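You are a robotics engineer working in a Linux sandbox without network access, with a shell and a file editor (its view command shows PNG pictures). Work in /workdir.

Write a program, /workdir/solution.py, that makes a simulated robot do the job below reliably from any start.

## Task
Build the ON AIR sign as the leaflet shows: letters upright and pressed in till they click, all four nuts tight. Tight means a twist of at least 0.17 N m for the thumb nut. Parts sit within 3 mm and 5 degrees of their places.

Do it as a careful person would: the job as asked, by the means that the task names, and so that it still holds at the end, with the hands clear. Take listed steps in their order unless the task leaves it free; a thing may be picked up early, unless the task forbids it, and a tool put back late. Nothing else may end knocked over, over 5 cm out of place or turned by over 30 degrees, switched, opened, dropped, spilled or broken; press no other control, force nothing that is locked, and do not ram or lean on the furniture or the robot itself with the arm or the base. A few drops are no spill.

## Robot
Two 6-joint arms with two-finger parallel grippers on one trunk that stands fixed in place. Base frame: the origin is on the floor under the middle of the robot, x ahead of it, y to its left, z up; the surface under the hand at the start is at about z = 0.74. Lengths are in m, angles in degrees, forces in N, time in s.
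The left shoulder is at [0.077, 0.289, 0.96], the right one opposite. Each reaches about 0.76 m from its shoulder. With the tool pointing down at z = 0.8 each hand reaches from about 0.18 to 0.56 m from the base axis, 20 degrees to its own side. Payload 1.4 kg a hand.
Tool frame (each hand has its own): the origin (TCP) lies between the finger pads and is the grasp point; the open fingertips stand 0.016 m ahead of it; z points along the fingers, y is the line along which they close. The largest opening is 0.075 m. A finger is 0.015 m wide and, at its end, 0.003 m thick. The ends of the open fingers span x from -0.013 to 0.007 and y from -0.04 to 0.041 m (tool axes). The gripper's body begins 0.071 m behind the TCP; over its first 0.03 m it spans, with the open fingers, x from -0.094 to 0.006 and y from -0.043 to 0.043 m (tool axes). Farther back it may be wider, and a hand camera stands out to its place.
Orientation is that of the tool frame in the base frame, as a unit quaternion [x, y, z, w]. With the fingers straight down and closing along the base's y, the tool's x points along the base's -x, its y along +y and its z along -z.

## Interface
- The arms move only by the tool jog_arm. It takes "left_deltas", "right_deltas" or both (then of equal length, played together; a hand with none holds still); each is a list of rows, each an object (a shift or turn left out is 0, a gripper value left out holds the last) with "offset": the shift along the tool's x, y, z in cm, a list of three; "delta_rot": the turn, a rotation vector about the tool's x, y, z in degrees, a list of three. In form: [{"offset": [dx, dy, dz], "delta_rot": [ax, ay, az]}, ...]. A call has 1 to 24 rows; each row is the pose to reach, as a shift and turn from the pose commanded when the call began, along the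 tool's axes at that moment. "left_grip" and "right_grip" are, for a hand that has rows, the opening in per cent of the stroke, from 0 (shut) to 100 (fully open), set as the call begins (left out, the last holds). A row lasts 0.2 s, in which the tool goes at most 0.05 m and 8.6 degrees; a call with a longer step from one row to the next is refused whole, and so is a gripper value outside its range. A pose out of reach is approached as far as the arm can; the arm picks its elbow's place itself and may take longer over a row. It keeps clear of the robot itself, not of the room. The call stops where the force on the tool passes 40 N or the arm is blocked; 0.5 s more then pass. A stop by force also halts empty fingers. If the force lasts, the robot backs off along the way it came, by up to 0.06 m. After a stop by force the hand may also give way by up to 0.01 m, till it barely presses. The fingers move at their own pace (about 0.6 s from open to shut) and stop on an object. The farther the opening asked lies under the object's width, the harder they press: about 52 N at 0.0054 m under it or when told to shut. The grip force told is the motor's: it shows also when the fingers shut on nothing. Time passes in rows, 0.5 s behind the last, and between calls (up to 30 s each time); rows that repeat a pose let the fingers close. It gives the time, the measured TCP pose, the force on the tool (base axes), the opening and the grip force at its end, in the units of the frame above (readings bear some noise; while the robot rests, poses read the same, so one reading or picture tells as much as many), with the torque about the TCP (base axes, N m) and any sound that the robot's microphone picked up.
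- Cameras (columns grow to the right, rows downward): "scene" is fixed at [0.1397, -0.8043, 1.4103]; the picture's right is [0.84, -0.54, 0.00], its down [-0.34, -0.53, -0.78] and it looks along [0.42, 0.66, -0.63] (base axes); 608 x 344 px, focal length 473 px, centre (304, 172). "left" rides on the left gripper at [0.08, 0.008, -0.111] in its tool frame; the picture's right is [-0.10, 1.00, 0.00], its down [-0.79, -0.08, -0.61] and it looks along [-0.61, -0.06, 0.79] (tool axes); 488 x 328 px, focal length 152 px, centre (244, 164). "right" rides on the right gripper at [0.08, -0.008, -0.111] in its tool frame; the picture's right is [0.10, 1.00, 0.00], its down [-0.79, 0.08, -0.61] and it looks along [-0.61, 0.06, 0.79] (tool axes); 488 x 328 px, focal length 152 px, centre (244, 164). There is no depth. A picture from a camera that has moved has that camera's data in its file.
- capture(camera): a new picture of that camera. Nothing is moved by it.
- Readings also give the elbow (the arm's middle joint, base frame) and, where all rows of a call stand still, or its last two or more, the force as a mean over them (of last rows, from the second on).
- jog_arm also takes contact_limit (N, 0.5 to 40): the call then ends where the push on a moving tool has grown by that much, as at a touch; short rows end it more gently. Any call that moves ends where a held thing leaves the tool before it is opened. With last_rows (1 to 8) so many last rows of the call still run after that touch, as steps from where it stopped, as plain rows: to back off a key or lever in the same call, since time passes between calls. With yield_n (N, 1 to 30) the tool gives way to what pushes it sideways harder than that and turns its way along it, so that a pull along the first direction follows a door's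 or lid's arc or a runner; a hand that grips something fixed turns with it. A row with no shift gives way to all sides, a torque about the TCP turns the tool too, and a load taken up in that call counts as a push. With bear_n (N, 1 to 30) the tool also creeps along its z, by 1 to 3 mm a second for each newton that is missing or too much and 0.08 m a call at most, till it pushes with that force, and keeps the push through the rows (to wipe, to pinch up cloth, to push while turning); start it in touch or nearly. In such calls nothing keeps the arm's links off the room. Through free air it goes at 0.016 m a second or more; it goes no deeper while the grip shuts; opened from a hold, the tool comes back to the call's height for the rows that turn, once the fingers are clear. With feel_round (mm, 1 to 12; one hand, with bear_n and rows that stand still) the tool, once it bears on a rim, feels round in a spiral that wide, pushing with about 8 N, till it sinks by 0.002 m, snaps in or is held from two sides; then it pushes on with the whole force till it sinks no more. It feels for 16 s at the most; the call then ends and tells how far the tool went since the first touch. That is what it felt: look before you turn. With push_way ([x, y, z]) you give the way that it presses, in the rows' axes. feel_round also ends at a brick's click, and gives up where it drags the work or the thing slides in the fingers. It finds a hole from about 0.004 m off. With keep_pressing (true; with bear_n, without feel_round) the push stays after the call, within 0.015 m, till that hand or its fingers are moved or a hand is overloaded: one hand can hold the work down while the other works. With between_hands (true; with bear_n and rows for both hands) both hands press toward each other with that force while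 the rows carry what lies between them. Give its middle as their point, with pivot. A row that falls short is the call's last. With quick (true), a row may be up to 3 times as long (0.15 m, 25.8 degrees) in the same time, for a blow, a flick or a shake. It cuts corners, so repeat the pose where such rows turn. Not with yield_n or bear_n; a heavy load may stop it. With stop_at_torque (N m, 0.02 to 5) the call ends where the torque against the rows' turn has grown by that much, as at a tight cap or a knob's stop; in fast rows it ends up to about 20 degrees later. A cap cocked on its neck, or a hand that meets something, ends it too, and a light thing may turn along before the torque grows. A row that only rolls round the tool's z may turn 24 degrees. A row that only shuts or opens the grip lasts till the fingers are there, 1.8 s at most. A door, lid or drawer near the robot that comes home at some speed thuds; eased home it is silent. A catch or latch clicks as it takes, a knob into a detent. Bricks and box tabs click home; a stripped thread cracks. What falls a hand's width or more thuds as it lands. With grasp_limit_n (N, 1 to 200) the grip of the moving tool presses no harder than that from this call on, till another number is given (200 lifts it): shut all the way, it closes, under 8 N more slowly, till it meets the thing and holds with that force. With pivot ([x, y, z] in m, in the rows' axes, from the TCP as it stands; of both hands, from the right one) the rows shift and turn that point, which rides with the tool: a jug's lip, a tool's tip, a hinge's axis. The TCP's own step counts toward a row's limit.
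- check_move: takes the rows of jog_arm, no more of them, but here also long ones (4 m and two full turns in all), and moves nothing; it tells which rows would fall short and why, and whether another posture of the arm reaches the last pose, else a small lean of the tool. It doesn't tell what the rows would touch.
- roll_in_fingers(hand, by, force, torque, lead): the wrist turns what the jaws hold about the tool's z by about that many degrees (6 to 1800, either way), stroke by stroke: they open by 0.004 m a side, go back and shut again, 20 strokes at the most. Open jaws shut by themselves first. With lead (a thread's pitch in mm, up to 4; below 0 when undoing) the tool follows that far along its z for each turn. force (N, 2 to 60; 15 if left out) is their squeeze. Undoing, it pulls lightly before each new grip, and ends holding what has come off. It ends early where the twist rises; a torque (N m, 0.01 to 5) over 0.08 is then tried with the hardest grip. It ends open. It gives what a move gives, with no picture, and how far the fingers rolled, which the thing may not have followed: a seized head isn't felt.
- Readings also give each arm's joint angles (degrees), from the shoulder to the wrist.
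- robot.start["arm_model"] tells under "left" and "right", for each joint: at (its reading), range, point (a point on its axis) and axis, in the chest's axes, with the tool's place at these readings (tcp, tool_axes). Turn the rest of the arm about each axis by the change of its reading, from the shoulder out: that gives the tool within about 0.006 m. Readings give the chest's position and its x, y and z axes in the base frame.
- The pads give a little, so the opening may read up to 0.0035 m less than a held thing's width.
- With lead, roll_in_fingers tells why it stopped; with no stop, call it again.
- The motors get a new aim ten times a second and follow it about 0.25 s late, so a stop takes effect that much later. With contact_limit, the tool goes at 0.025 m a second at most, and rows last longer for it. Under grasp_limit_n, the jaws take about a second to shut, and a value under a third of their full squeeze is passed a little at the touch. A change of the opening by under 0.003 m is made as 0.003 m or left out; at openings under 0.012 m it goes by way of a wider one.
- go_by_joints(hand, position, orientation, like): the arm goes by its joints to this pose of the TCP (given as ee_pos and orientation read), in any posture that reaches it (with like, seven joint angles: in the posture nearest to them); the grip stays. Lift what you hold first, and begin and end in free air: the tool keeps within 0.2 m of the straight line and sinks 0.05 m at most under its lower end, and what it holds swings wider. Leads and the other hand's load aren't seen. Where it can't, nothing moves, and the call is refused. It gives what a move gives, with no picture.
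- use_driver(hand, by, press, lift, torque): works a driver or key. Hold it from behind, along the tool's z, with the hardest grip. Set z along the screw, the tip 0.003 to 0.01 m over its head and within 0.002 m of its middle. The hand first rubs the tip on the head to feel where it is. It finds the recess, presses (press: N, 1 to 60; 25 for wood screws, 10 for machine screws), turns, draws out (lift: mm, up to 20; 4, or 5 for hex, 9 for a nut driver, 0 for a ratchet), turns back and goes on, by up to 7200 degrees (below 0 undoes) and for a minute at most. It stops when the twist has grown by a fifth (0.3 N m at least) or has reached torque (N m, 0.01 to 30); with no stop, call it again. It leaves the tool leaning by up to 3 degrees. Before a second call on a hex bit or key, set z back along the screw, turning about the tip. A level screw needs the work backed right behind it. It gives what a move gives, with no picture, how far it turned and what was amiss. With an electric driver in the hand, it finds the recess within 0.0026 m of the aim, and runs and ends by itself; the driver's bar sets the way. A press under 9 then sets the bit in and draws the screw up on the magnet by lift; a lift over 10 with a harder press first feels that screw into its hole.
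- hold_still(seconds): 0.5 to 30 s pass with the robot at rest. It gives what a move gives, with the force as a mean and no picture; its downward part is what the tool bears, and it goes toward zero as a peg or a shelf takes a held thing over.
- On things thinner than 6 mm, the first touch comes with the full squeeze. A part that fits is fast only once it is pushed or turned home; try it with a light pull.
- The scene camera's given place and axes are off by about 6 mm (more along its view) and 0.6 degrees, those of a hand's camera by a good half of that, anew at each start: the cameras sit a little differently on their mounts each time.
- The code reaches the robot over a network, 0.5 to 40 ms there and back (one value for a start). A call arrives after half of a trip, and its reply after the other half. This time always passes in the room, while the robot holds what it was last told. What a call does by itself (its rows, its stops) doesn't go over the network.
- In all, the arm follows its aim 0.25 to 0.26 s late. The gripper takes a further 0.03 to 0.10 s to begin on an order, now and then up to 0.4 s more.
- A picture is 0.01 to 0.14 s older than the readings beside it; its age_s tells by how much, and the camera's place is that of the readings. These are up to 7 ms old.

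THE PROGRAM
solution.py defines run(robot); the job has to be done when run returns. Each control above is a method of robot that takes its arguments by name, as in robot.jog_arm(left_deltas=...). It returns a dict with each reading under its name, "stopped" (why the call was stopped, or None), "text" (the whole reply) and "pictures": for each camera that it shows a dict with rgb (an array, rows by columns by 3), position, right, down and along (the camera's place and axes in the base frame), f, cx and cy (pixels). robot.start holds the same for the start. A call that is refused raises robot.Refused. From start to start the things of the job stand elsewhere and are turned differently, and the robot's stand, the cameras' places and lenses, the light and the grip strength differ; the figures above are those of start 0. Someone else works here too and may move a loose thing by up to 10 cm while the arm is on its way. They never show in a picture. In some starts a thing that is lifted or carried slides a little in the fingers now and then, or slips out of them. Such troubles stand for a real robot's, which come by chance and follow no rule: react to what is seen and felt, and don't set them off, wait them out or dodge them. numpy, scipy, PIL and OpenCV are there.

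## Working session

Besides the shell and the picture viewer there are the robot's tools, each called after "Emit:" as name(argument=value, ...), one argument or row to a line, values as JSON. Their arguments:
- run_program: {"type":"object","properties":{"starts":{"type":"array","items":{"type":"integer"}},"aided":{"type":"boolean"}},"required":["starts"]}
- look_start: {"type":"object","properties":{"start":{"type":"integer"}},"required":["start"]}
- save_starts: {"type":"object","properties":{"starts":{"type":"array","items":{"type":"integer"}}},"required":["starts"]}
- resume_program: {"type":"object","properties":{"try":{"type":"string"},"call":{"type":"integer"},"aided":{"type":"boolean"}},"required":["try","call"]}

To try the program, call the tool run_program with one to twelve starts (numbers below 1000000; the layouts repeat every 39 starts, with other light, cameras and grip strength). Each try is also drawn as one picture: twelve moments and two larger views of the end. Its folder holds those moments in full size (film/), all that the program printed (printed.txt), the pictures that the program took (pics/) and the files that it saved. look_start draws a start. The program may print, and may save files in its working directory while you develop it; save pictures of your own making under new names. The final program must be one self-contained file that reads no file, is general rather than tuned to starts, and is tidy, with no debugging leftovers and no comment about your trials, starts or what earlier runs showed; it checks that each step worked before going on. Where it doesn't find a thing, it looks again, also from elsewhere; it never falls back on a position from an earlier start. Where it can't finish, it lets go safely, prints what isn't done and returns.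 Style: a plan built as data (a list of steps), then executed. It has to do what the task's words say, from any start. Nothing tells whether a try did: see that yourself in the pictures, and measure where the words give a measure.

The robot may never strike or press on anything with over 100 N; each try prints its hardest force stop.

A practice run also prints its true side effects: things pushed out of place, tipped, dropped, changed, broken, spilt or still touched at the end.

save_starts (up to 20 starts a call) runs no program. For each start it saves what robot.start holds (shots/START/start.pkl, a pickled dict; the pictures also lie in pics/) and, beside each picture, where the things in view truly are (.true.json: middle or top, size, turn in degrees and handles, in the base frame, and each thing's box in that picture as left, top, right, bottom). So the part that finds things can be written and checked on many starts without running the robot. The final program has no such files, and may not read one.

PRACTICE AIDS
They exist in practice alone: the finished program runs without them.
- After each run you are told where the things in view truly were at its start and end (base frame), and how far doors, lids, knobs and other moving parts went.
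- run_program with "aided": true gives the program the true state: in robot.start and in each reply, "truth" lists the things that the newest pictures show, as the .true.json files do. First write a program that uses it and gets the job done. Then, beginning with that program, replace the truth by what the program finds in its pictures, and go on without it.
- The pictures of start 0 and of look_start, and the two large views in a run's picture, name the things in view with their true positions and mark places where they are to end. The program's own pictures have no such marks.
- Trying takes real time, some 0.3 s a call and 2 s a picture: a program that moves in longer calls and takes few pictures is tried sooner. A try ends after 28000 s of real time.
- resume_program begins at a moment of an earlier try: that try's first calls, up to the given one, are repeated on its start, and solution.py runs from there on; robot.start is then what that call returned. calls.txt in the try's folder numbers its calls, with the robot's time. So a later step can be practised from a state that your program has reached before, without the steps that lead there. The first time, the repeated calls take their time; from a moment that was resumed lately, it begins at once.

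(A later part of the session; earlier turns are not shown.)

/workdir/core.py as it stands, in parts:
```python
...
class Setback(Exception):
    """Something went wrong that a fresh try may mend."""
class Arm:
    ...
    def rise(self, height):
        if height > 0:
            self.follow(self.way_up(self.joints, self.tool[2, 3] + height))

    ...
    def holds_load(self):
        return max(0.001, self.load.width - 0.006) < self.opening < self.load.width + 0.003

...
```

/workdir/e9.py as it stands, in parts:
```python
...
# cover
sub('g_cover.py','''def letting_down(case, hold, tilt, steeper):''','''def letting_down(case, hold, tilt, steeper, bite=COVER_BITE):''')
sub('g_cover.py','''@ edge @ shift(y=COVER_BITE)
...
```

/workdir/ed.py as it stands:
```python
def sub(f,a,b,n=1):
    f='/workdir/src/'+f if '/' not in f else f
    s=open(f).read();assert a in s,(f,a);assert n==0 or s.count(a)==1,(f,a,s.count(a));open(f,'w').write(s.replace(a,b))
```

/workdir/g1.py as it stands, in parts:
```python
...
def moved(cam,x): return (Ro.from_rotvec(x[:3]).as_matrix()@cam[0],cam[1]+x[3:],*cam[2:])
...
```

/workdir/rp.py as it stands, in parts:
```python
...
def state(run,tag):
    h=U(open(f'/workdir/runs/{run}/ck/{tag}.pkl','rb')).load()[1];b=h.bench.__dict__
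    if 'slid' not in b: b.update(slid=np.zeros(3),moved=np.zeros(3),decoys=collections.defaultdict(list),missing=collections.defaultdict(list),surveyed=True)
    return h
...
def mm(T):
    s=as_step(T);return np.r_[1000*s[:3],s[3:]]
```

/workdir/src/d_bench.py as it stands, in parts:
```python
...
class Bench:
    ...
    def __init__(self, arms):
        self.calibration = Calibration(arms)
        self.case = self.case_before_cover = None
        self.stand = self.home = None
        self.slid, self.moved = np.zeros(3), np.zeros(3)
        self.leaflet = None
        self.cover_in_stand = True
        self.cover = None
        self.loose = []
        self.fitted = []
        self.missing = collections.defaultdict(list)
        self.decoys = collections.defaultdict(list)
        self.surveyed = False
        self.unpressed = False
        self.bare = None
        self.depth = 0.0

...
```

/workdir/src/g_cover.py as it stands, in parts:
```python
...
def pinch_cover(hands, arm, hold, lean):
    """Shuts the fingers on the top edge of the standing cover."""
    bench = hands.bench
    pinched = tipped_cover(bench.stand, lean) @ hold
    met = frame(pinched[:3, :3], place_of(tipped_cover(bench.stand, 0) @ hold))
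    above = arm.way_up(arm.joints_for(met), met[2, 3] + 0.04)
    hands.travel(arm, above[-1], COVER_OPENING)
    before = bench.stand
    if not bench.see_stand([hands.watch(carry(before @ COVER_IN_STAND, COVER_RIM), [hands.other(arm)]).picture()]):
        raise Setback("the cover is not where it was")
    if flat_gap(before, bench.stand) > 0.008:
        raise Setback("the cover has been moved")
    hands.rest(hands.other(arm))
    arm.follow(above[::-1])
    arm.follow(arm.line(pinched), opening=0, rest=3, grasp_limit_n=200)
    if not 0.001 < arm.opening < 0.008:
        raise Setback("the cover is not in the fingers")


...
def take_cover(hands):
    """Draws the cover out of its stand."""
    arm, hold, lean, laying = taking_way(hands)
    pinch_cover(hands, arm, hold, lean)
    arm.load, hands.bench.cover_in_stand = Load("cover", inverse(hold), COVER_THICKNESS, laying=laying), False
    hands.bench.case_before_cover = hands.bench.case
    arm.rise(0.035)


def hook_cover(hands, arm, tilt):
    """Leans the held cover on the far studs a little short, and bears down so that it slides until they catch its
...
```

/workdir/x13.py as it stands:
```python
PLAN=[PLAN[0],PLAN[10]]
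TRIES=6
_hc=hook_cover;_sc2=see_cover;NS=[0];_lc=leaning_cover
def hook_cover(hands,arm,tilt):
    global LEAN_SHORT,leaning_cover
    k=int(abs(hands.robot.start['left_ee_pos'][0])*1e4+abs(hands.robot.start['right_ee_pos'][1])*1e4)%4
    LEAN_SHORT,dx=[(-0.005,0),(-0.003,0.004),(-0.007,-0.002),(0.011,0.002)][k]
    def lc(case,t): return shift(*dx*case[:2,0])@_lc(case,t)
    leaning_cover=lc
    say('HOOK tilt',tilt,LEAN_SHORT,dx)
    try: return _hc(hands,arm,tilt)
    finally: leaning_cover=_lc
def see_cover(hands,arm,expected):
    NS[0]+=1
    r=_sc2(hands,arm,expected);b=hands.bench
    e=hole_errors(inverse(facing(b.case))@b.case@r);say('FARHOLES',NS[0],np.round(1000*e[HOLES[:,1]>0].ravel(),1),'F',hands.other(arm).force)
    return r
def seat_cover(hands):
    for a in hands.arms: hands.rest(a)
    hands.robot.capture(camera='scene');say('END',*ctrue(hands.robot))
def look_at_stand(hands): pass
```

Emit:
run_program(
  starts=[233,160,2,12,14,21,27,29,36,8],
  aided=true,
)

```text
start 233: the program ran to its end; ended at 153 s after 75 calls; force stops 0; side effects: none; picture: runs/096_start233/film.png
truly, at the start (base frame, m): sign case middle [0.455, -0.1, 0.768], turned -90.0 degrees; spacer sleeve middle [0.293, -0.053, 0.75], turned -39.0 degrees; spacer sleeve middle [0.279, -0.33, 0.75], turned -157.0 degrees; spacer sleeve middle [0.497, -0.422, 0.75], turned -10.0 degrees; spacer sleeve middle [0.453, -0.527, 0.75], turned 94.0 degrees; clear cover middle [0.609, -0.097, 0.802], turned -97.0 degrees; red letter tile middle [0.418, 0.171, 0.749], turned -131.0 degrees; orange letter tile middle [0.659, 0.21, 0.749], turned -151.0 degrees; yellow letter tile middle [0.332, 0.183, 0.749], turned -117.0 degrees; green letter tile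 middle [0.501, 0.264, 0.749], turned -8.0 degrees; blue letter tile middle [0.313, -0.149, 0.749], turned -163.0 degrees; thumb nut middle [0.398, -0.39, 0.747], turned -34.0 degrees; thumb nut middle [0.337, -0.24, 0.747], turned 84.0 degrees; thumb nut middle [0.345, -0.328, 0.747], turned 57.0 degrees; thumb nut middle [0.5, -0.466, 0.747], turned 15.0 degrees; cover stand middle [0.609, -0.097, 0.752], turned -97.0 degrees
truly, at the end (base frame, m): sign case middle [0.454, -0.1, 0.768], turned -90.0 degrees; spacer sleeve middle [0.293, -0.053, 0.75], turned -39.0 degrees; spacer sleeve middle [0.279, -0.33, 0.75], turned -157.0 degrees; spacer sleeve middle [0.497, -0.422, 0.75], turned -10.0 degrees; spacer sleeve middle [0.453, -0.527, 0.75], turned 94.0 degrees; clear cover middle [0.457, -0.1, 0.785], turned -90.0 degrees; red letter tile middle [0.418, 0.171, 0.749], turned -131.0 degrees; orange letter tile middle [0.659, 0.21, 0.749], turned -151.0 degrees; yellow letter tile middle [0.332, 0.183, 0.749], turned -117.0 degrees; green letter tile middle [0.501, 0.264, 0.749], turned -8.0 degrees; blue letter tile middle [0.313, -0.149, 0.749], turned -163.0 degrees; thumb nut middle [0.398, -0.39, 0.747], turned -34.0 degrees; thumb nut middle [0.337, -0.24, 0.747], turned 84.0 degrees; thumb nut middle [0.345, -0.328, 0.747], turned 57.0 degrees; thumb nut middle [0.5, -0.466, 0.747], turned 15.0 degrees
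The sign is built.

start 160: the program ran to its end; ended at 166 s after 89 calls; force stops 0; side effects: none; picture: runs/096_start160/film.png
truly, at the start (base frame, m): sign case middle [0.37, 0.048, 0.768], turned -90.0 degrees; spacer sleeve middle [0.569, -0.164, 0.75], turned -127.0 degrees; spacer sleeve middle [0.24, -0.082, 0.75], turned -135.0 degrees; spacer sleeve middle [0.554, -0.11, 0.75], turned 138.0 degrees; spacer sleeve middle [0.489, -0.334, 0.75], turned -36.0 degrees; clear cover middle [0.481, 0.023, 0.802], turned -88.0 degrees; red letter tile middle [0.284, 0.444, 0.749], turned 63.0 degrees; orange letter tile middle [0.226, 0.134, 0.749], turned -59.0 degrees; yellow letter tile middle [0.584, 0.132, 0.749], turned 50.0 degrees; green letter tile middle [0.401, 0.443, 0.749], turned -87.0 degrees; blue letter tile middle [0.274, 0.284, 0.749], turned 135.0 degrees; thumb nut middle [0.466, -0.208, 0.747], turned -131.0 degrees; thumb nut middle [0.609, -0.119, 0.747], turned -109.0 degrees; thumb nut middle [0.302, -0.238, 0.747], turned 102.0 degrees; thumb nut middle [0.388, -0.248, 0.747], turned 20.0 degrees; cover stand middle [0.481, 0.023, 0.752], turned -88.0 degrees
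truly, at the end (base frame, m): sign case middle [0.365, 0.047, 0.768], turned -88.0 degrees; spacer sleeve middle [0.569, -0.164, 0.75], turned -127.0 degrees; spacer sleeve middle [0.24, -0.082, 0.75], turned -135.0 degrees; spacer sleeve middle [0.554, -0.11, 0.75], turned 138.0 degrees; spacer sleeve middle [0.489, -0.334, 0.75], turned -36.0 degrees; clear cover middle [0.368, 0.046, 0.785], turned -88.0 degrees; red letter tile middle [0.284, 0.444, 0.749], turned 63.0 degrees; orange letter tile middle [0.226, 0.134, 0.749], turned -59.0 degrees; yellow letter tile middle [0.584, 0.132, 0.749], turned 50.0 degrees; green letter tile middle [0.401, 0.443, 0.749], turned -87.0 degrees; blue letter tile middle [0.274, 0.284, 0.749], turned 135.0 degrees; thumb nut middle [0.466, -0.208, 0.747], turned -131.0 degrees; thumb nut middle [0.609, -0.119, 0.747], turned -109.0 degrees; thumb nut middle [0.302, -0.238, 0.747], turned 102.0 degrees; thumb nut middle [0.388, -0.248, 0.747], turned 20.0 degrees
The sign is built.

start 2: the program ran to its end; ended at 285 s after 152 calls; force stops 0; side effects: none; picture: runs/096_start2/film.png
truly, at the start (base frame, m): sign case middle [0.357, -0.099, 0.768], turned -91.0 degrees; spacer sleeve middle [0.252, 0.036, 0.75], turned 129.0 degrees; spacer sleeve middle [0.264, -0.202, 0.75], turned 138.0 degrees; spacer sleeve middle [0.193, -0.105, 0.75], turned 35.0 degrees; spacer sleeve middle [0.379, -0.425, 0.75], turned 100.0 degrees; clear cover middle [0.462, -0.104, 0.802], turned -88.0 degrees; red letter tile middle [0.44, 0.135, 0.749], turned 80.0 degrees; orange letter tile middle [0.27, 0.259, 0.749], turned 10.0 degrees; yellow letter tile middle [0.455, 0.251, 0.749], turned -43.0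 degrees; green letter tile middle [0.343, 0.355, 0.749], turned -18.0 degrees; blue letter tile middle [0.241, 0.161, 0.749], turned -20.0 degrees; thumb nut middle [0.365, -0.369, 0.747], turned 90.0 degrees; thumb nut middle [0.442, -0.441, 0.747], turned -174.0 degrees; thumb nut middle [0.531, 0.001, 0.747], turned -157.0 degrees; thumb nut middle [0.298, -0.387, 0.747], turned 173.0 degrees; cover stand middle [0.462, -0.104, 0.752], turned -88.0 degrees
truly, at the end (base frame, m): sign case middle [0.354, -0.099, 0.768], turned -91.0 degrees; spacer sleeve middle [0.252, 0.036, 0.75], turned 129.0 degrees; spacer sleeve middle [0.264, -0.202, 0.75], turned 138.0 degrees; spacer sleeve middle [0.193, -0.105, 0.75], turned 35.0 degrees; spacer sleeve middle [0.379, -0.425, 0.75], turned 100.0 degrees; clear cover middle [0.357, -0.1, 0.786], turned -91.0 degrees; red letter tile middle [0.44, 0.135, 0.749], turned 80.0 degrees; orange letter tile middle [0.27, 0.259, 0.749], turned 10.0 degrees; yellow letter tile middle [0.455, 0.251, 0.749], turned -43.0 degrees; green letter tile middle [0.343, 0.355, 0.749], turned -18.0 degrees; blue letter tile middle [0.241, 0.161, 0.749], turned -20.0 degrees; thumb nut middle [0.365, -0.369, 0.747], turned 90.0 degrees; thumb nut middle [0.442, -0.441, 0.747], turned -174.0 degrees; thumb nut middle [0.531, 0.001, 0.747], turned -157.0 degrees; thumb nut middle [0.298, -0.387, 0.747], turned 173.0 degrees; cover stand middle [0.458, -0.105, 0.752], turned -88.0 degrees
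Setback (lay the cover over the studs): the cover is not where it was
Setback (lay the cover over the studs): the studs do not catch the cover's holes
The sign is built.

start 12: the program ran to its end; ended at 154 s after 79 calls; force stops 0; side effects: none; picture: runs/096_start12/film.png
truly, at the start (base frame, m): sign case middle [0.371, -0.068, 0.768], turned 88.0 degrees; spacer sleeve middle [0.463, -0.325, 0.75], turned -172.0 degrees; spacer sleeve middle [0.307, -0.3, 0.75], turned -87.0 degrees; spacer sleeve middle [0.239, -0.229, 0.75], turned -99.0 degrees; spacer sleeve middle [0.438, -0.402, 0.75], turned 150.0 degrees; clear cover middle [0.515, -0.098, 0.802], turned -97.0 degrees; red letter tile middle [0.354, 0.322, 0.749], turned -82.0 degrees; orange letter tile middle [0.49, 0.29, 0.749], turned -71.0 degrees; yellow letter tile middle [0.577, 0.143, 0.749], turned -179.0 degrees; green letter tile middle [0.271, 0.185, 0.749], turned -136.0 degrees; blue letter tile middle [0.398, 0.179, 0.749], turned -131.0 degrees; thumb nut middle [0.299, -0.412, 0.747], turned 66.0 degrees; thumb nut middle [0.227, -0.176, 0.747], turned 7.0 degrees; thumb nut middle [0.24, -0.276, 0.747], turned -127.0 degrees; thumb nut middle [0.357, -0.462, 0.747], turned -31.0 degrees; cover stand middle [0.515, -0.098, 0.752], turned -97.0 degrees
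truly, at the end (base frame, m): sign case middle [0.367, -0.067, 0.768], turned 87.0 degrees; spacer sleeve middle [0.463, -0.325, 0.75], turned -172.0 degrees; spacer sleeve middle [0.307, -0.3, 0.75], turned -87.0 degrees; spacer sleeve middle [0.239, -0.229, 0.75], turned -99.0 degrees; spacer sleeve middle [0.438, -0.402, 0.75], turned 150.0 degrees; clear cover middle [0.369, -0.067, 0.785], turned -93.0 degrees; red letter tile middle [0.354, 0.322, 0.749], turned -82.0 degrees; orange letter tile middle [0.49, 0.29, 0.749], turned -71.0 degrees; yellow letter tile middle [0.577, 0.143, 0.749], turned -179.0 degrees; green letter tile middle [0.271, 0.185, 0.749], turned -136.0 degrees; blue letter tile middle [0.398, 0.179, 0.749], turned -131.0 degrees; thumb nut middle [0.299, -0.412, 0.747], turned 66.0 degrees; thumb nut middle [0.227, -0.176, 0.747], turned 7.0 degrees; thumb nut middle [0.24, -0.276, 0.747], turned -127.0 degrees; thumb nut middle [0.357, -0.462, 0.747], turned -31.0 degrees; cover stand middle [0.513, -0.099, 0.752], turned -97.0 degrees
The sign is built.

start 14: the program ran to its end; ended at 154 s after 75 calls; force stops 0; side effects: none; picture: runs/096_start14/film.png
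truly, at the start (base frame, m): sign case middle [0.475, -0.104, 0.768], turned -91.0 degrees; spacer sleeve middle [0.537, -0.369, 0.75], turned 132.0 degrees; spacer sleeve middle [0.282, -0.218, 0.75], turned 167.0 degrees; spacer sleeve middle [0.661, -0.241, 0.75], turned 38.0 degrees; spacer sleeve middle [0.497, -0.369, 0.75], turned -68.0 degrees; clear cover middle [0.603, -0.027, 0.802], turned -80.0 degrees; red letter tile middle [0.477, 0.14, 0.749], turned 46.0 degrees; orange letter tile middle [0.445, 0.32, 0.749], turned 114.0 degrees; yellow letter tile middle [0.344, 0.104, 0.749], turned 110.0 degrees; green letter tile middle [0.311, 0.246, 0.749], turned -68.0 degrees; blue letter tile middle [0.309, -0.035, 0.749], turned -138.0 degrees; thumb nut middle [0.307, -0.415, 0.747], turned -80.0 degrees; thumb nut middle [0.675, -0.43, 0.747], turned 164.0 degrees; thumb nut middle [0.606, -0.477, 0.747], turned 127.0 degrees; thumb nut middle [0.368, -0.252, 0.747], turned -94.0 degrees
truly, at the end (base frame, m): sign case middle [0.474, -0.104, 0.768], turned -91.0 degrees; spacer sleeve middle [0.537, -0.369, 0.75], turned 132.0 degrees; spacer sleeve middle [0.282, -0.218, 0.75], turned 167.0 degrees; spacer sleeve middle [0.661, -0.241, 0.75], turned 38.0 degrees; spacer sleeve middle [0.497, -0.369, 0.75], turned -68.0 degrees; clear cover middle [0.477, -0.103, 0.789], turned -91.0 degrees; red letter tile middle [0.477, 0.14, 0.749], turned 46.0 degrees; orange letter tile middle [0.445, 0.32, 0.749], turned 114.0 degrees; yellow letter tile middle [0.344, 0.104, 0.749], turned 110.0 degrees; green letter tile middle [0.311, 0.246, 0.749], turned -68.0 degrees; blue letter tile middle [0.309, -0.035, 0.749], turned -138.0 degrees; thumb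 nut middle [0.307, -0.415, 0.747], turned -80.0 degrees; thumb nut middle [0.675, -0.43, 0.747], turned 164.0 degrees; thumb nut middle [0.606, -0.477, 0.747], turned 127.0 degrees; thumb nut middle [0.368, -0.252, 0.747], turned -94.0 degrees
The sign is built.

start 21: the program ran to its end; ended at 160 s after 78 calls; force stops 0; side effects: none; picture: runs/096_start21/film.png
truly, at the start (base frame, m): sign case middle [0.525, 0.054, 0.768], turned -90.0 degrees; spacer sleeve middle [0.524, -0.168, 0.75], turned 24.0 degrees; spacer sleeve middle [0.35, -0.171, 0.75], turned 48.0 degrees; spacer sleeve middle [0.668, -0.238, 0.75], turned 23.0 degrees; spacer sleeve middle [0.384, -0.024, 0.75], turned 43.0 degrees; clear cover middle [0.653, 0.049, 0.802], turned -75.0 degrees; red letter tile middle [0.418, 0.438, 0.749], turned -31.0 degrees; orange letter tile middle [0.637, 0.359, 0.749], turned 158.0 degrees; yellow letter tile middle [0.407, 0.089, 0.749], turned -62.0 degrees; green letter tile middle [0.52, 0.337, 0.749], turned 53.0 degrees; blue letter tile middle [0.386, 0.241, 0.749], turned 142.0 degrees; thumb nut middle [0.521, -0.219, 0.747], turned -156.0 degrees; thumb nut middle [0.434, -0.29, 0.747], turned -105.0 degrees; thumb nut middle [0.422, -0.099, 0.747], turned 88.0 degrees; thumb nut middle [0.515, -0.286, 0.747], turned -61.0 degrees; cover stand middle [0.653, 0.049, 0.752], turned -75.0 degrees
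truly, at the end (base frame, m): sign case middle [0.524, 0.054, 0.768], turned -90.0 degrees; spacer sleeve middle [0.524, -0.168, 0.75], turned 24.0 degrees; spacer sleeve middle [0.35, -0.171, 0.75], turned 48.0 degrees; spacer sleeve middle [0.668, -0.238, 0.75], turned 23.0 degrees; spacer sleeve middle [0.384, -0.024, 0.75], turned 43.0 degrees; clear cover middle [0.527, 0.055, 0.788], turned -90.0 degrees; orange letter tile middle [0.637, 0.359, 0.749], turned 158.0 degrees; yellow letter tile middle [0.407, 0.089, 0.749], turned -62.0 degrees; green letter tile middle [0.52, 0.337, 0.749], turned 53.0 degrees; blue letter tile middle [0.386, 0.241, 0.749], turned 142.0 degrees; thumb nut middle [0.521, -0.219, 0.747], turned -156.0 degrees; thumb nut middle [0.422, -0.099, 0.747], turned 88.0 degrees; thumb nut middle [0.515, -0.286, 0.747], turned -61.0 degrees
The sign is built.

start 27: the program ran to its end; ended at 156 s after 85 calls; force stops 0; side effects: none; picture: runs/096_start27/film.png
truly, at the start (base frame, m): sign case middle [0.367, -0.071, 0.768], turned -90.0 degrees; spacer sleeve middle [0.515, -0.233, 0.75], turned 10.0 degrees; spacer sleeve middle [0.304, -0.287, 0.75], turned -121.0 degrees; spacer sleeve middle [0.4, -0.428, 0.75], turned 0.0 degrees; spacer sleeve middle [0.268, -0.34, 0.75], turned 142.0 degrees; clear cover middle [0.499, -0.012, 0.802], turned -88.0 degrees; red letter tile middle [0.378, 0.413, 0.749], turned 106.0 degrees; orange letter tile middle [0.578, 0.12, 0.749], turned -12.0 degrees; yellow letter tile middle [0.403, 0.277, 0.749], turned 89.0 degrees; green letter tile middle [0.24, 0.181, 0.749], turned -24.0 degrees; blue letter tile middle [0.314, 0.315, 0.749], turned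 -2.0 degrees; thumb nut middle [0.246, -0.238, 0.747], turned -124.0 degrees; thumb nut middle [0.345, -0.369, 0.747], turned 157.0 degrees; thumb nut middle [0.504, -0.486, 0.747], turned -121.0 degrees; thumb nut middle [0.4, -0.348, 0.747], turned 10.0 degrees; cover stand middle [0.499, -0.012, 0.752], turned -88.0 degrees
truly, at the end (base frame, m): sign case middle [0.363, -0.072, 0.768], turned -89.0 degrees; spacer sleeve middle [0.515, -0.233, 0.75], turned 10.0 degrees; spacer sleeve middle [0.304, -0.287, 0.75], turned -121.0 degrees; spacer sleeve middle [0.4, -0.428, 0.75], turned 0.0 degrees; spacer sleeve middle [0.268, -0.34, 0.75], turned 142.0 degrees; clear cover middle [0.365, -0.072, 0.785], turned -89.0 degrees; red letter tile middle [0.378, 0.413, 0.749], turned 106.0 degrees; orange letter tile middle [0.578, 0.12, 0.749], turned -12.0 degrees; yellow letter tile middle [0.403, 0.277, 0.749], turned 89.0 degrees; green letter tile middle [0.24, 0.181, 0.749], turned -24.0 degrees; blue letter tile middle [0.314, 0.315, 0.749], turned -2.0 degrees; thumb nut middle [0.246, -0.238, 0.747], turned -124.0 degrees; thumb nut middle [0.345, -0.369, 0.747], turned 157.0 degrees; thumb nut middle [0.504, -0.486, 0.747], turned -121.0 degrees; thumb nut middle [0.4, -0.348, 0.747], turned 10.0 degrees
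The sign is built.

start 29: the program ran to its end; ended at 151 s after 77 calls; force stops 0; side effects: none; picture: runs/096_start29/film.png
truly, at the start (base frame, m): sign case middle [0.405, 0.0, 0.768], turned -90.0 degrees; spacer sleeve middle [0.27, -0.078, 0.75], turned -158.0 degrees; spacer sleeve middle [0.379, -0.232, 0.75], turned -77.0 degrees; spacer sleeve middle [0.261, -0.129, 0.75], turned 103.0 degrees; spacer sleeve middle [0.319, -0.218, 0.75], turned 20.0 degrees; clear cover middle [0.535, 0.083, 0.802], turned -91.0 degrees; red letter tile middle [0.299, 0.155, 0.749], turned 35.0 degrees; orange letter tile middle [0.616, 0.109, 0.749], turned -133.0 degrees; yellow letter tile middle [0.254, 0.353, 0.749], turned -103.0 degrees; green letter tile middle [0.254, 0.048, 0.749], turned -76.0 degrees; blue letter tile middle [0.63, 0.313, 0.749], turned 19.0 degrees; thumb nut middle [0.334, -0.287, 0.747], turned 36.0 degrees; thumb nut middle [0.57, -0.229, 0.747], turned 17.0 degrees; thumb nut middle [0.456, -0.393, 0.747], turned -129.0 degrees; thumb nut middle [0.256, -0.187, 0.747], turned 133.0 degrees; cover stand middle [0.535, 0.083, 0.752], turned -91.0 degrees
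truly, at the end (base frame, m): sign case middle [0.402, 0.0, 0.768], turned -89.0 degrees; spacer sleeve middle [0.27, -0.078, 0.75], turned -158.0 degrees; spacer sleeve middle [0.379, -0.232, 0.75], turned -77.0 degrees; spacer sleeve middle [0.261, -0.129, 0.75], turned 103.0 degrees; spacer sleeve middle [0.319, -0.218, 0.75], turned 20.0 degrees; clear cover middle [0.405, -0.001, 0.785], turned -89.0 degrees; orange letter tile middle [0.616, 0.109, 0.749], turned -133.0 degrees; green letter tile middle [0.254, 0.048, 0.749], turned -76.0 degrees; blue letter tile middle [0.63, 0.313, 0.749], turned 19.0 degrees; thumb nut middle [0.334, -0.287, 0.747], turned 36.0 degrees; thumb nut middle [0.57, -0.229, 0.747], turned 17.0 degrees; thumb nut middle [0.456, -0.393, 0.747], turned -129.0 degrees; thumb nut middle [0.256, -0.187, 0.747], turned 133.0 degrees
The sign is built.

start 36: the program ran to its end; ended at 155 s after 79 calls; force stops 0; side effects: none; picture: runs/096_start36/film.png
truly, at the start (base frame, m): sign case middle [0.355, -0.203, 0.768], turned -98.0 degrees; spacer sleeve middle [0.496, -0.333, 0.75], turned -46.0 degrees; spacer sleeve middle [0.475, -0.45, 0.75], turned 70.0 degrees; spacer sleeve middle [0.272, -0.421, 0.75], turned -114.0 degrees; spacer sleeve middle [0.522, -0.491, 0.75], turned 39.0 degrees; clear cover middle [0.497, -0.109, 0.802], turned -94.0 degrees; red letter tile middle [0.46, 0.29, 0.749], turned -46.0 degrees; orange letter tile middle [0.273, 0.213, 0.749], turned 42.0 degrees; yellow letter tile middle [0.572, 0.111, 0.749], turned 33.0 degrees; green letter tile middle [0.363, 0.134, 0.749], turned 142.0 degrees; blue letter tile middle [0.492, 0.141, 0.749], turned 129.0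 degrees; thumb nut middle [0.552, -0.341, 0.747], turned -92.0 degrees; thumb nut middle [0.388, -0.506, 0.747], turned 103.0 degrees; thumb nut middle [0.519, -0.427, 0.747], turned -112.0 degrees; thumb nut middle [0.344, -0.421, 0.747], turned 168.0 degrees; cover stand middle [0.497, -0.109, 0.752], turned -94.0 degrees
truly, at the end (base frame, m): sign case middle [0.35, -0.202, 0.768], turned -100.0 degrees; spacer sleeve middle [0.496, -0.333, 0.75], turned -46.0 degrees; spacer sleeve middle [0.475, -0.45, 0.75], turned 70.0 degrees; spacer sleeve middle [0.272, -0.421, 0.75], turned -114.0 degrees; spacer sleeve middle [0.522, -0.491, 0.75], turned 39.0 degrees; clear cover middle [0.352, -0.203, 0.785], turned -100.0 degrees; red letter tile middle [0.46, 0.29, 0.749], turned -46.0 degrees; orange letter tile middle [0.273, 0.213, 0.749], turned 42.0 degrees; yellow letter tile middle [0.572, 0.111, 0.749], turned 33.0 degrees; green letter tile middle [0.363, 0.134, 0.749], turned 142.0 degrees; blue letter tile middle [0.492, 0.141, 0.749], turned 129.0 degrees; thumb nut middle [0.552, -0.341, 0.747], turned -92.0 degrees; thumb nut middle [0.388, -0.506, 0.747], turned 103.0 degrees; thumb nut middle [0.519, -0.427, 0.747], turned -112.0 degrees; thumb nut middle [0.344, -0.421, 0.747], turned 168.0 degrees; cover stand middle [0.498, -0.108, 0.752], turned -94.0 degrees
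The sign is built.

start 8: the program ran to its end; ended at 161 s after 81 calls; force stops 0; side effects: none; picture: runs/096_start8/film.png
truly, at the start (base frame, m): sign case middle [0.401, -0.079, 0.768], turned -90.0 degrees; spacer sleeve middle [0.51, -0.416, 0.75], turned -167.0 degrees; spacer sleeve middle [0.409, -0.298, 0.75], turned -166.0 degrees; spacer sleeve middle [0.584, -0.259, 0.75], turned 115.0 degrees; spacer sleeve middle [0.226, -0.041, 0.75], turned -143.0 degrees; clear cover middle [0.514, 0.013, 0.802], turned -86.0 degrees; red letter tile middle [0.558, 0.289, 0.749], turned 123.0 degrees; orange letter tile middle [0.341, 0.268, 0.749], turned -107.0 degrees; yellow letter tile middle [0.286, 0.015, 0.749], turned 87.0 degrees; green letter tile middle [0.592, 0.044, 0.749], turned 5.0 degrees; blue letter tile middle [0.422, 0.182, 0.749], turned 25.0 degrees; thumb nut middle [0.198, -0.112, 0.747], turned -124.0 degrees; thumb nut middle [0.327, -0.429, 0.747], turned -82.0 degrees; thumb nut middle [0.264, -0.262, 0.747], turned 53.0 degrees; thumb nut middle [0.278, -0.063, 0.747], turned 168.0 degrees; cover stand middle [0.514, 0.013, 0.752], turned -86.0 degrees
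truly, at the end (base frame, m): sign case middle [0.4, -0.079, 0.768], turned -90.0 degrees; spacer sleeve middle [0.51, -0.416, 0.75], turned -167.0 degrees; spacer sleeve middle [0.409, -0.298, 0.75], turned -166.0 degrees; spacer sleeve middle [0.584, -0.259, 0.75], turned 115.0 degrees; spacer sleeve middle [0.226, -0.041, 0.75], turned -143.0 degrees; clear cover middle [0.402, -0.08, 0.785], turned -90.0 degrees; red letter tile middle [0.558, 0.289, 0.749], turned 123.0 degrees; orange letter tile middle [0.341, 0.268, 0.749], turned -107.0 degrees; yellow letter tile middle [0.286, 0.015, 0.749], turned 87.0 degrees; green letter tile middle [0.592, 0.044, 0.749], turned 5.0 degrees; blue letter tile middle [0.422, 0.182, 0.749], turned 25.0 degrees; thumb nut middle [0.198, -0.112, 0.747], turned -124.0 degrees; thumb nut middle [0.327, -0.429, 0.747], turned -82.0 degrees; thumb nut middle [0.264, -0.262, 0.747], turned 53.0 degrees; thumb nut middle [0.278, -0.063, 0.747], turned 168.0 degrees
The sign is built.
```

```bash
cd /workdir && cp sol_final_a.py solution.py; for s in 233 160 2 12 14 21 27 29 36 8; do echo "== $s"; python3 - <<E
import re
L=open('runs/096_start$s/log.txt').read().split('\n')
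o=[];n=0
for l in L:
    if l.startswith('HOOK'): n=0
    if l.startswith(('HOOK','SETBACK')): o.append(l[:60])
    if l.startswith('FARHOLES'):
        n+=1
        if n>2: v=[float(x) for x in re.findall(r'\[(.*?)\]',l)[0].split()];o.append('(x%.0f y%.1f,%.1f z%.0f,%.0f)'%(v[0],v[1],v[4],v[2],v[5]))
print(' '.join(o))
E
done; python3 - <<'E' 2>&1 | tail
from rp import *
import glob
for f in sorted(glob.glob('runs/095_start32/ck/[0-9]*.pkl'),key=lambda f:int(f.split('/')[-1][:-4]))[18:]:
    k=f.split('/')[-1][:-4];h=state('095_start32',k);print(k,np.round(mm(h.bench.stand)[[0,1,5]]),[t['centre']+[t['tilt']] for t in h.truth if t['name']=='clear cover'] if int(k)%13==7 else '',end='; ')
E
grep -n "def fit_stand" -A26 src/d_bench.py
```

```text
== 233
HOOK tilt 24 -0.007 -0.002 (x1 y-5.4,-5.8 z-16,-16) (x-0 y-2.0,-2.0 z-16,-16) (x-1 y0.4,1.8 z-13,-11)
== 160
HOOK tilt 28 0.011 0.002 (x-1 y1.3,-9.0 z-12,-13) (x-1 y1.4,-8.8 z-12,-14) (x-1 y1.3,-9.1 z-12,-13) (x-2 y1.2,-8.3 z-12,-13) (x-2 y1.0,-4.9 z-11,-14) (x-1 y1.1,0.7 z-11,-12)
== 2
SETBACK the cover is not where it was < carry_out carry_out  HOOK tilt 28 0.011 0.002 (x5 y-0.6,-7.2 z-18,-18) (x5 y-0.7,-7.1 z-17,-19) (x5 y-0.7,-7.0 z-18,-19) (x4 y-0.6,-7.0 z-18,-19) (x4 y-0.6,-7.1 z-18,-19) (x4 y-0.6,-7.1 z-18,-19) (x4 y-0.6,-7.0 z-18,-19) (x4 y-0.6,-7.0 z-18,-19) (x4 y-0.6,-7.2 z-18,-18) (x4 y-0.6,-7.2 z-18,-19) (x5 y-0.7,-7.2 z-18,-19) (x5 y-0.8,-7.1 z-17,-19) SETBACK the studs do not catch the cover's holes < carry_out HOOK tilt 28 0.011 0.002 (x-1 y1.6,1.0 z-11,-11)
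== 12
HOOK tilt 28 -0.007 -0.002 (x-1 y-9.8,-7.1 z-13,-15) (x-1 y-8.5,-4.9 z-13,-16) (x-1 y-6.7,1.2 z-14,-11) (x-1 y-5.9,1.3 z-14,-11) (x-1 y-3.0,1.2 z-14,-11) (x-1 y0.7,1.2 z-11,-11)
== 14
HOOK tilt 16 -0.007 -0.002 (x4 y-5.0,-7.8 z-15,-21) (x2 y-2.0,-5.3 z-16,-20) (x1 y1.2,-1.2 z-14,-17)
== 21
HOOK tilt 24 0.011 0.002 (x-4 y-3.3,-1.5 z-16,-17) (x-3 y-2.9,1.6 z-16,-18) (x1 y0.6,0.7 z-13,-15)
== 27
HOOK tilt 28 -0.005 0 (x1 y-6.8,-11.7 z-15,-11) (x1 y-2.3,-8.7 z-15,-13) (x0 y0.9,-6.8 z-11,-14) (x0 y0.8,-6.8 z-11,-14) (x0 y0.8,-5.6 z-11,-14) (x0 y6.4,-2.2 z-11,-15) (x0 y0.9,-2.7 z-11,-15) (x0 y0.8,-2.7 z-11,-15) (x0 y0.8,0.9 z-11,-12)
== 29
HOOK tilt 24 -0.005 0 (x-1 y-3.1,-7.8 z-14,-15) (x0 y0.9,-5.4 z-10,-16) (x0 y0.7,-3.8 z-10,-16) (x-1 y0.9,1.7 z-9,-14)
== 36
HOOK tilt 32 -0.003 0.004 (x-3 y-9.3,-4.3 z-13,-16) (x-1 y-6.8,-1.3 z-15,-16) (x-1 y-6.2,1.2 z-15,-12) (x-1 y-4.2,1.2 z-16,-12) (x-1 y-2.4,1.3 z-16,-12) (x-1 y1.0,0.9 z-13,-12)
== 8
HOOK tilt 24 -0.005 0 (x-1 y-1.7,-3.7 z-15,-15) (x-1 y0.8,-2.4 z-9,-15) (x-1 y0.8,0.8 z-7,-13)
19 [ 500. -202.   91.] ; 20 [ 498. -202.   91.] [[0.491, -0.202, 0.802, 83]]; 21 [ 498. -202.   91.] ; 22 [ 498. -202.   91.] ; 23 [ 498. -202.   91.] ; 24 [ 498. -202.   91.] ; 25 [ 498. -202.   91.] ; 26 [ 498. -202.   91.] ; 27 [ 498. -202.   91.] ; 28 [ 498. -202.   91.] ; 29 [ 498. -202.   91.] ; 30 [ 498. -202.   91.] ; 31 [ 498. -202.   91.] ; 32 [ 498. -202.   91.] ; 33 [ 510. -213.   92.] [[0.491, -0.202, 0.802, 83]]; 34 [ 509. -204.   91.] ; 35 [ 509. -204.   91.] ; 36 [ 509. -204.   91.] ; 37 [ 509. -204.   91.] ; 38 [ 509. -204.   91.] ; 39 [ 509. -204.   91.] ; 40 [ 509. -204.   91.] ; 41 [ 509. -204.   91.] ; 42 [ 509. -204.   91.] ; 43 [ 509. -204.   91.] ; 44 [ 509. -204.   91.] ; 45 [ 509. -204.   91.] ; 46 [ 509. -207.   92.]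 [[0.491, -0.202, 0.802, 83]]; 252:    def fit_stand(self, views, pose):
253-        """Moves the stand from a pose until its cover fits these views. Returns how many marks agree, and the pose.
254-        Once shifted, the cover may lean and tip in its slots."""
255-        covariance, agreed, reaches = spread((0.012, 3e-4, 0.006), (0.2, 2, 0.1)), 0, (5, 3, 2, 1.5)
256-        play = spread(3e-4, 0.05)
257-        if self.slid.any() or self.moved.any():
258-            play, reaches = spread((3e-4, 0.002, 3e-4), (2, 0.05, 0.7)), (12, 8) + reaches
259-        for view in views:
260-            hiding = [carry(self.case, CASE), carry(shift(*-self.slid) @ pose, STAND)]
261-            fit = fit_cover(view, COVER, pose @ COVER_IN_STAND, covariance + play, hiding, reaches)
262-            if fit.agreed.sum() >= 15 and fit.share() > 0.4:
263-                pose = shift(*place_of(fit.pose)[:2], TABLE) @ turn(Z, yaw_of(fit.pose))
264-                covariance = inverse(inverse(covariance) + 0.1 * fit.information)
265-                agreed += fit.agreed.sum()
266-        return agreed, pose
267-
268-    def see_stand(self, views):
269-        """Finds the cover in its stand where it was or, with several views, anywhere. Tells whether it did."""
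270-        starts = [self.stand, find_stand(views) if len(views) > 1 else None]
271-        agreed, pose = max((self.fit_stand(views, start) for start in starts if start is not None),
272-                           key=lambda fit: fit[0], default=(0, None))
273-        if agreed >= 25:
274-            self.stand, self.depth = pose, max(self.depth, carry(pose, COVER)[:, 0].max())
275-        return agreed >= 25
276-
277-    def see_rack(self, view):
278-        """Finds the stand itself, which the cover may have dragged along."""
```

```bash
cd /workdir && python3 - <<'E'
import glob,re,collections
c=collections.Counter();n=0
for f in sorted(glob.glob('runs/0[6-9]*/log.txt')):
    t=open(f).read()
    if '=====STEP 10' not in t: continue
    n+=1
    for blk in t.split('=====STEP ')[1:]:
        k=int(blk.split()[0]);m=blk.count('held thing left the tool; the commanded pose is now the measured one\n')
        if m: c[k]+=1
        if k==10:
            for l in blk.split('\n'):
                if l.startswith('SETBACK'): print(f.split('/')[1],l[:130]) if f>'runs/079' and '102' not in f else 0
print(n,sorted(c.items()))
E
grep -n "slid.any\|moved.any" src/*.py; grep -n "def shift_cover" -A8 src/d_bench.py
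```

```text
079_start103 SETBACK the cover is not where it was < carry_out carry_out fit_cover_on_studs take_cover pinch_cover
079_start106 SETBACK the cover is not where it was < carry_out carry_out fit_cover_on_studs take_cover pinch_cover
079_start118 SETBACK the cover is not where it was < carry_out carry_out fit_cover_on_studs take_cover pinch_cover
086_start142 SETBACK the cover is not where it was < carry_out carry_out fit_cover_on_studs take_cover pinch_cover
086_start142 SETBACK the cover has been moved < carry_out carry_out fit_cover_on_studs take_cover pinch_cover
086_start142 SETBACK the cover has been moved < carry_out carry_out fit_cover_on_studs take_cover pinch_cover
088_start197 SETBACK the cover is not where it was < carry_out carry_out fit_cover_on_studs take_cover pinch_cover
128 [(1, 2), (2, 1), (3, 2), (4, 3), (5, 3), (6, 1), (7, 3), (8, 2), (9, 1), (11, 6), (12, 4), (13, 3), (14, 3)]
src/d_bench.py:257:        if self.slid.any() or self.moved.any():
80:    def shift_cover(self, slid, moved):
81-        self.stand, self.slid, self.moved = shift(*slid - self.slid + moved - self.moved) @ self.stand, slid, moved
82-
83-    def veils(self):
84-        """The corners of the cover while it is in its stand."""
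85-        return [carry(self.stand @ COVER_IN_STAND, COVER)] if self.cover_in_stand and self.stand is not None else []
86-
87-    def obstacles(self, but=None):
88-        if self.case is None:
```

```bash
cd /workdir && cat > t_h.py <<'E'
from ed import sub
sub('d_bench.py','        if self.slid.any() or self.moved.any():\n','        if self.cover_handled:\n')
sub('d_bench.py','Once shifted, the cover may lean','Once handled, the cover may lean')
sub('d_bench.py','        self.cover_in_stand = True\n','        self.cover_in_stand, self.cover_handled = True, False\n')
sub('g_cover.py','''rest=3, grasp_limit_n=200)
''','''rest=3, grasp_limit_n=200)
    bench.cover_handled = True
''')
sub('g_cover.py','''    arm.rise(0.035)
''','''    arm.rise(0.035)
    if not arm.holds_load():
        raise Setback("the cover has slipped from the fingers")
''')
E
python3 t_h.py; sed -i 's/^    LEAN_SHORT,dx=.*/    dx=0/; s/^TRIES=6/TRIES=8/' x13.py; python3 build.py dev.py xc.py xr.py x13.py
```

```text
import ok
```

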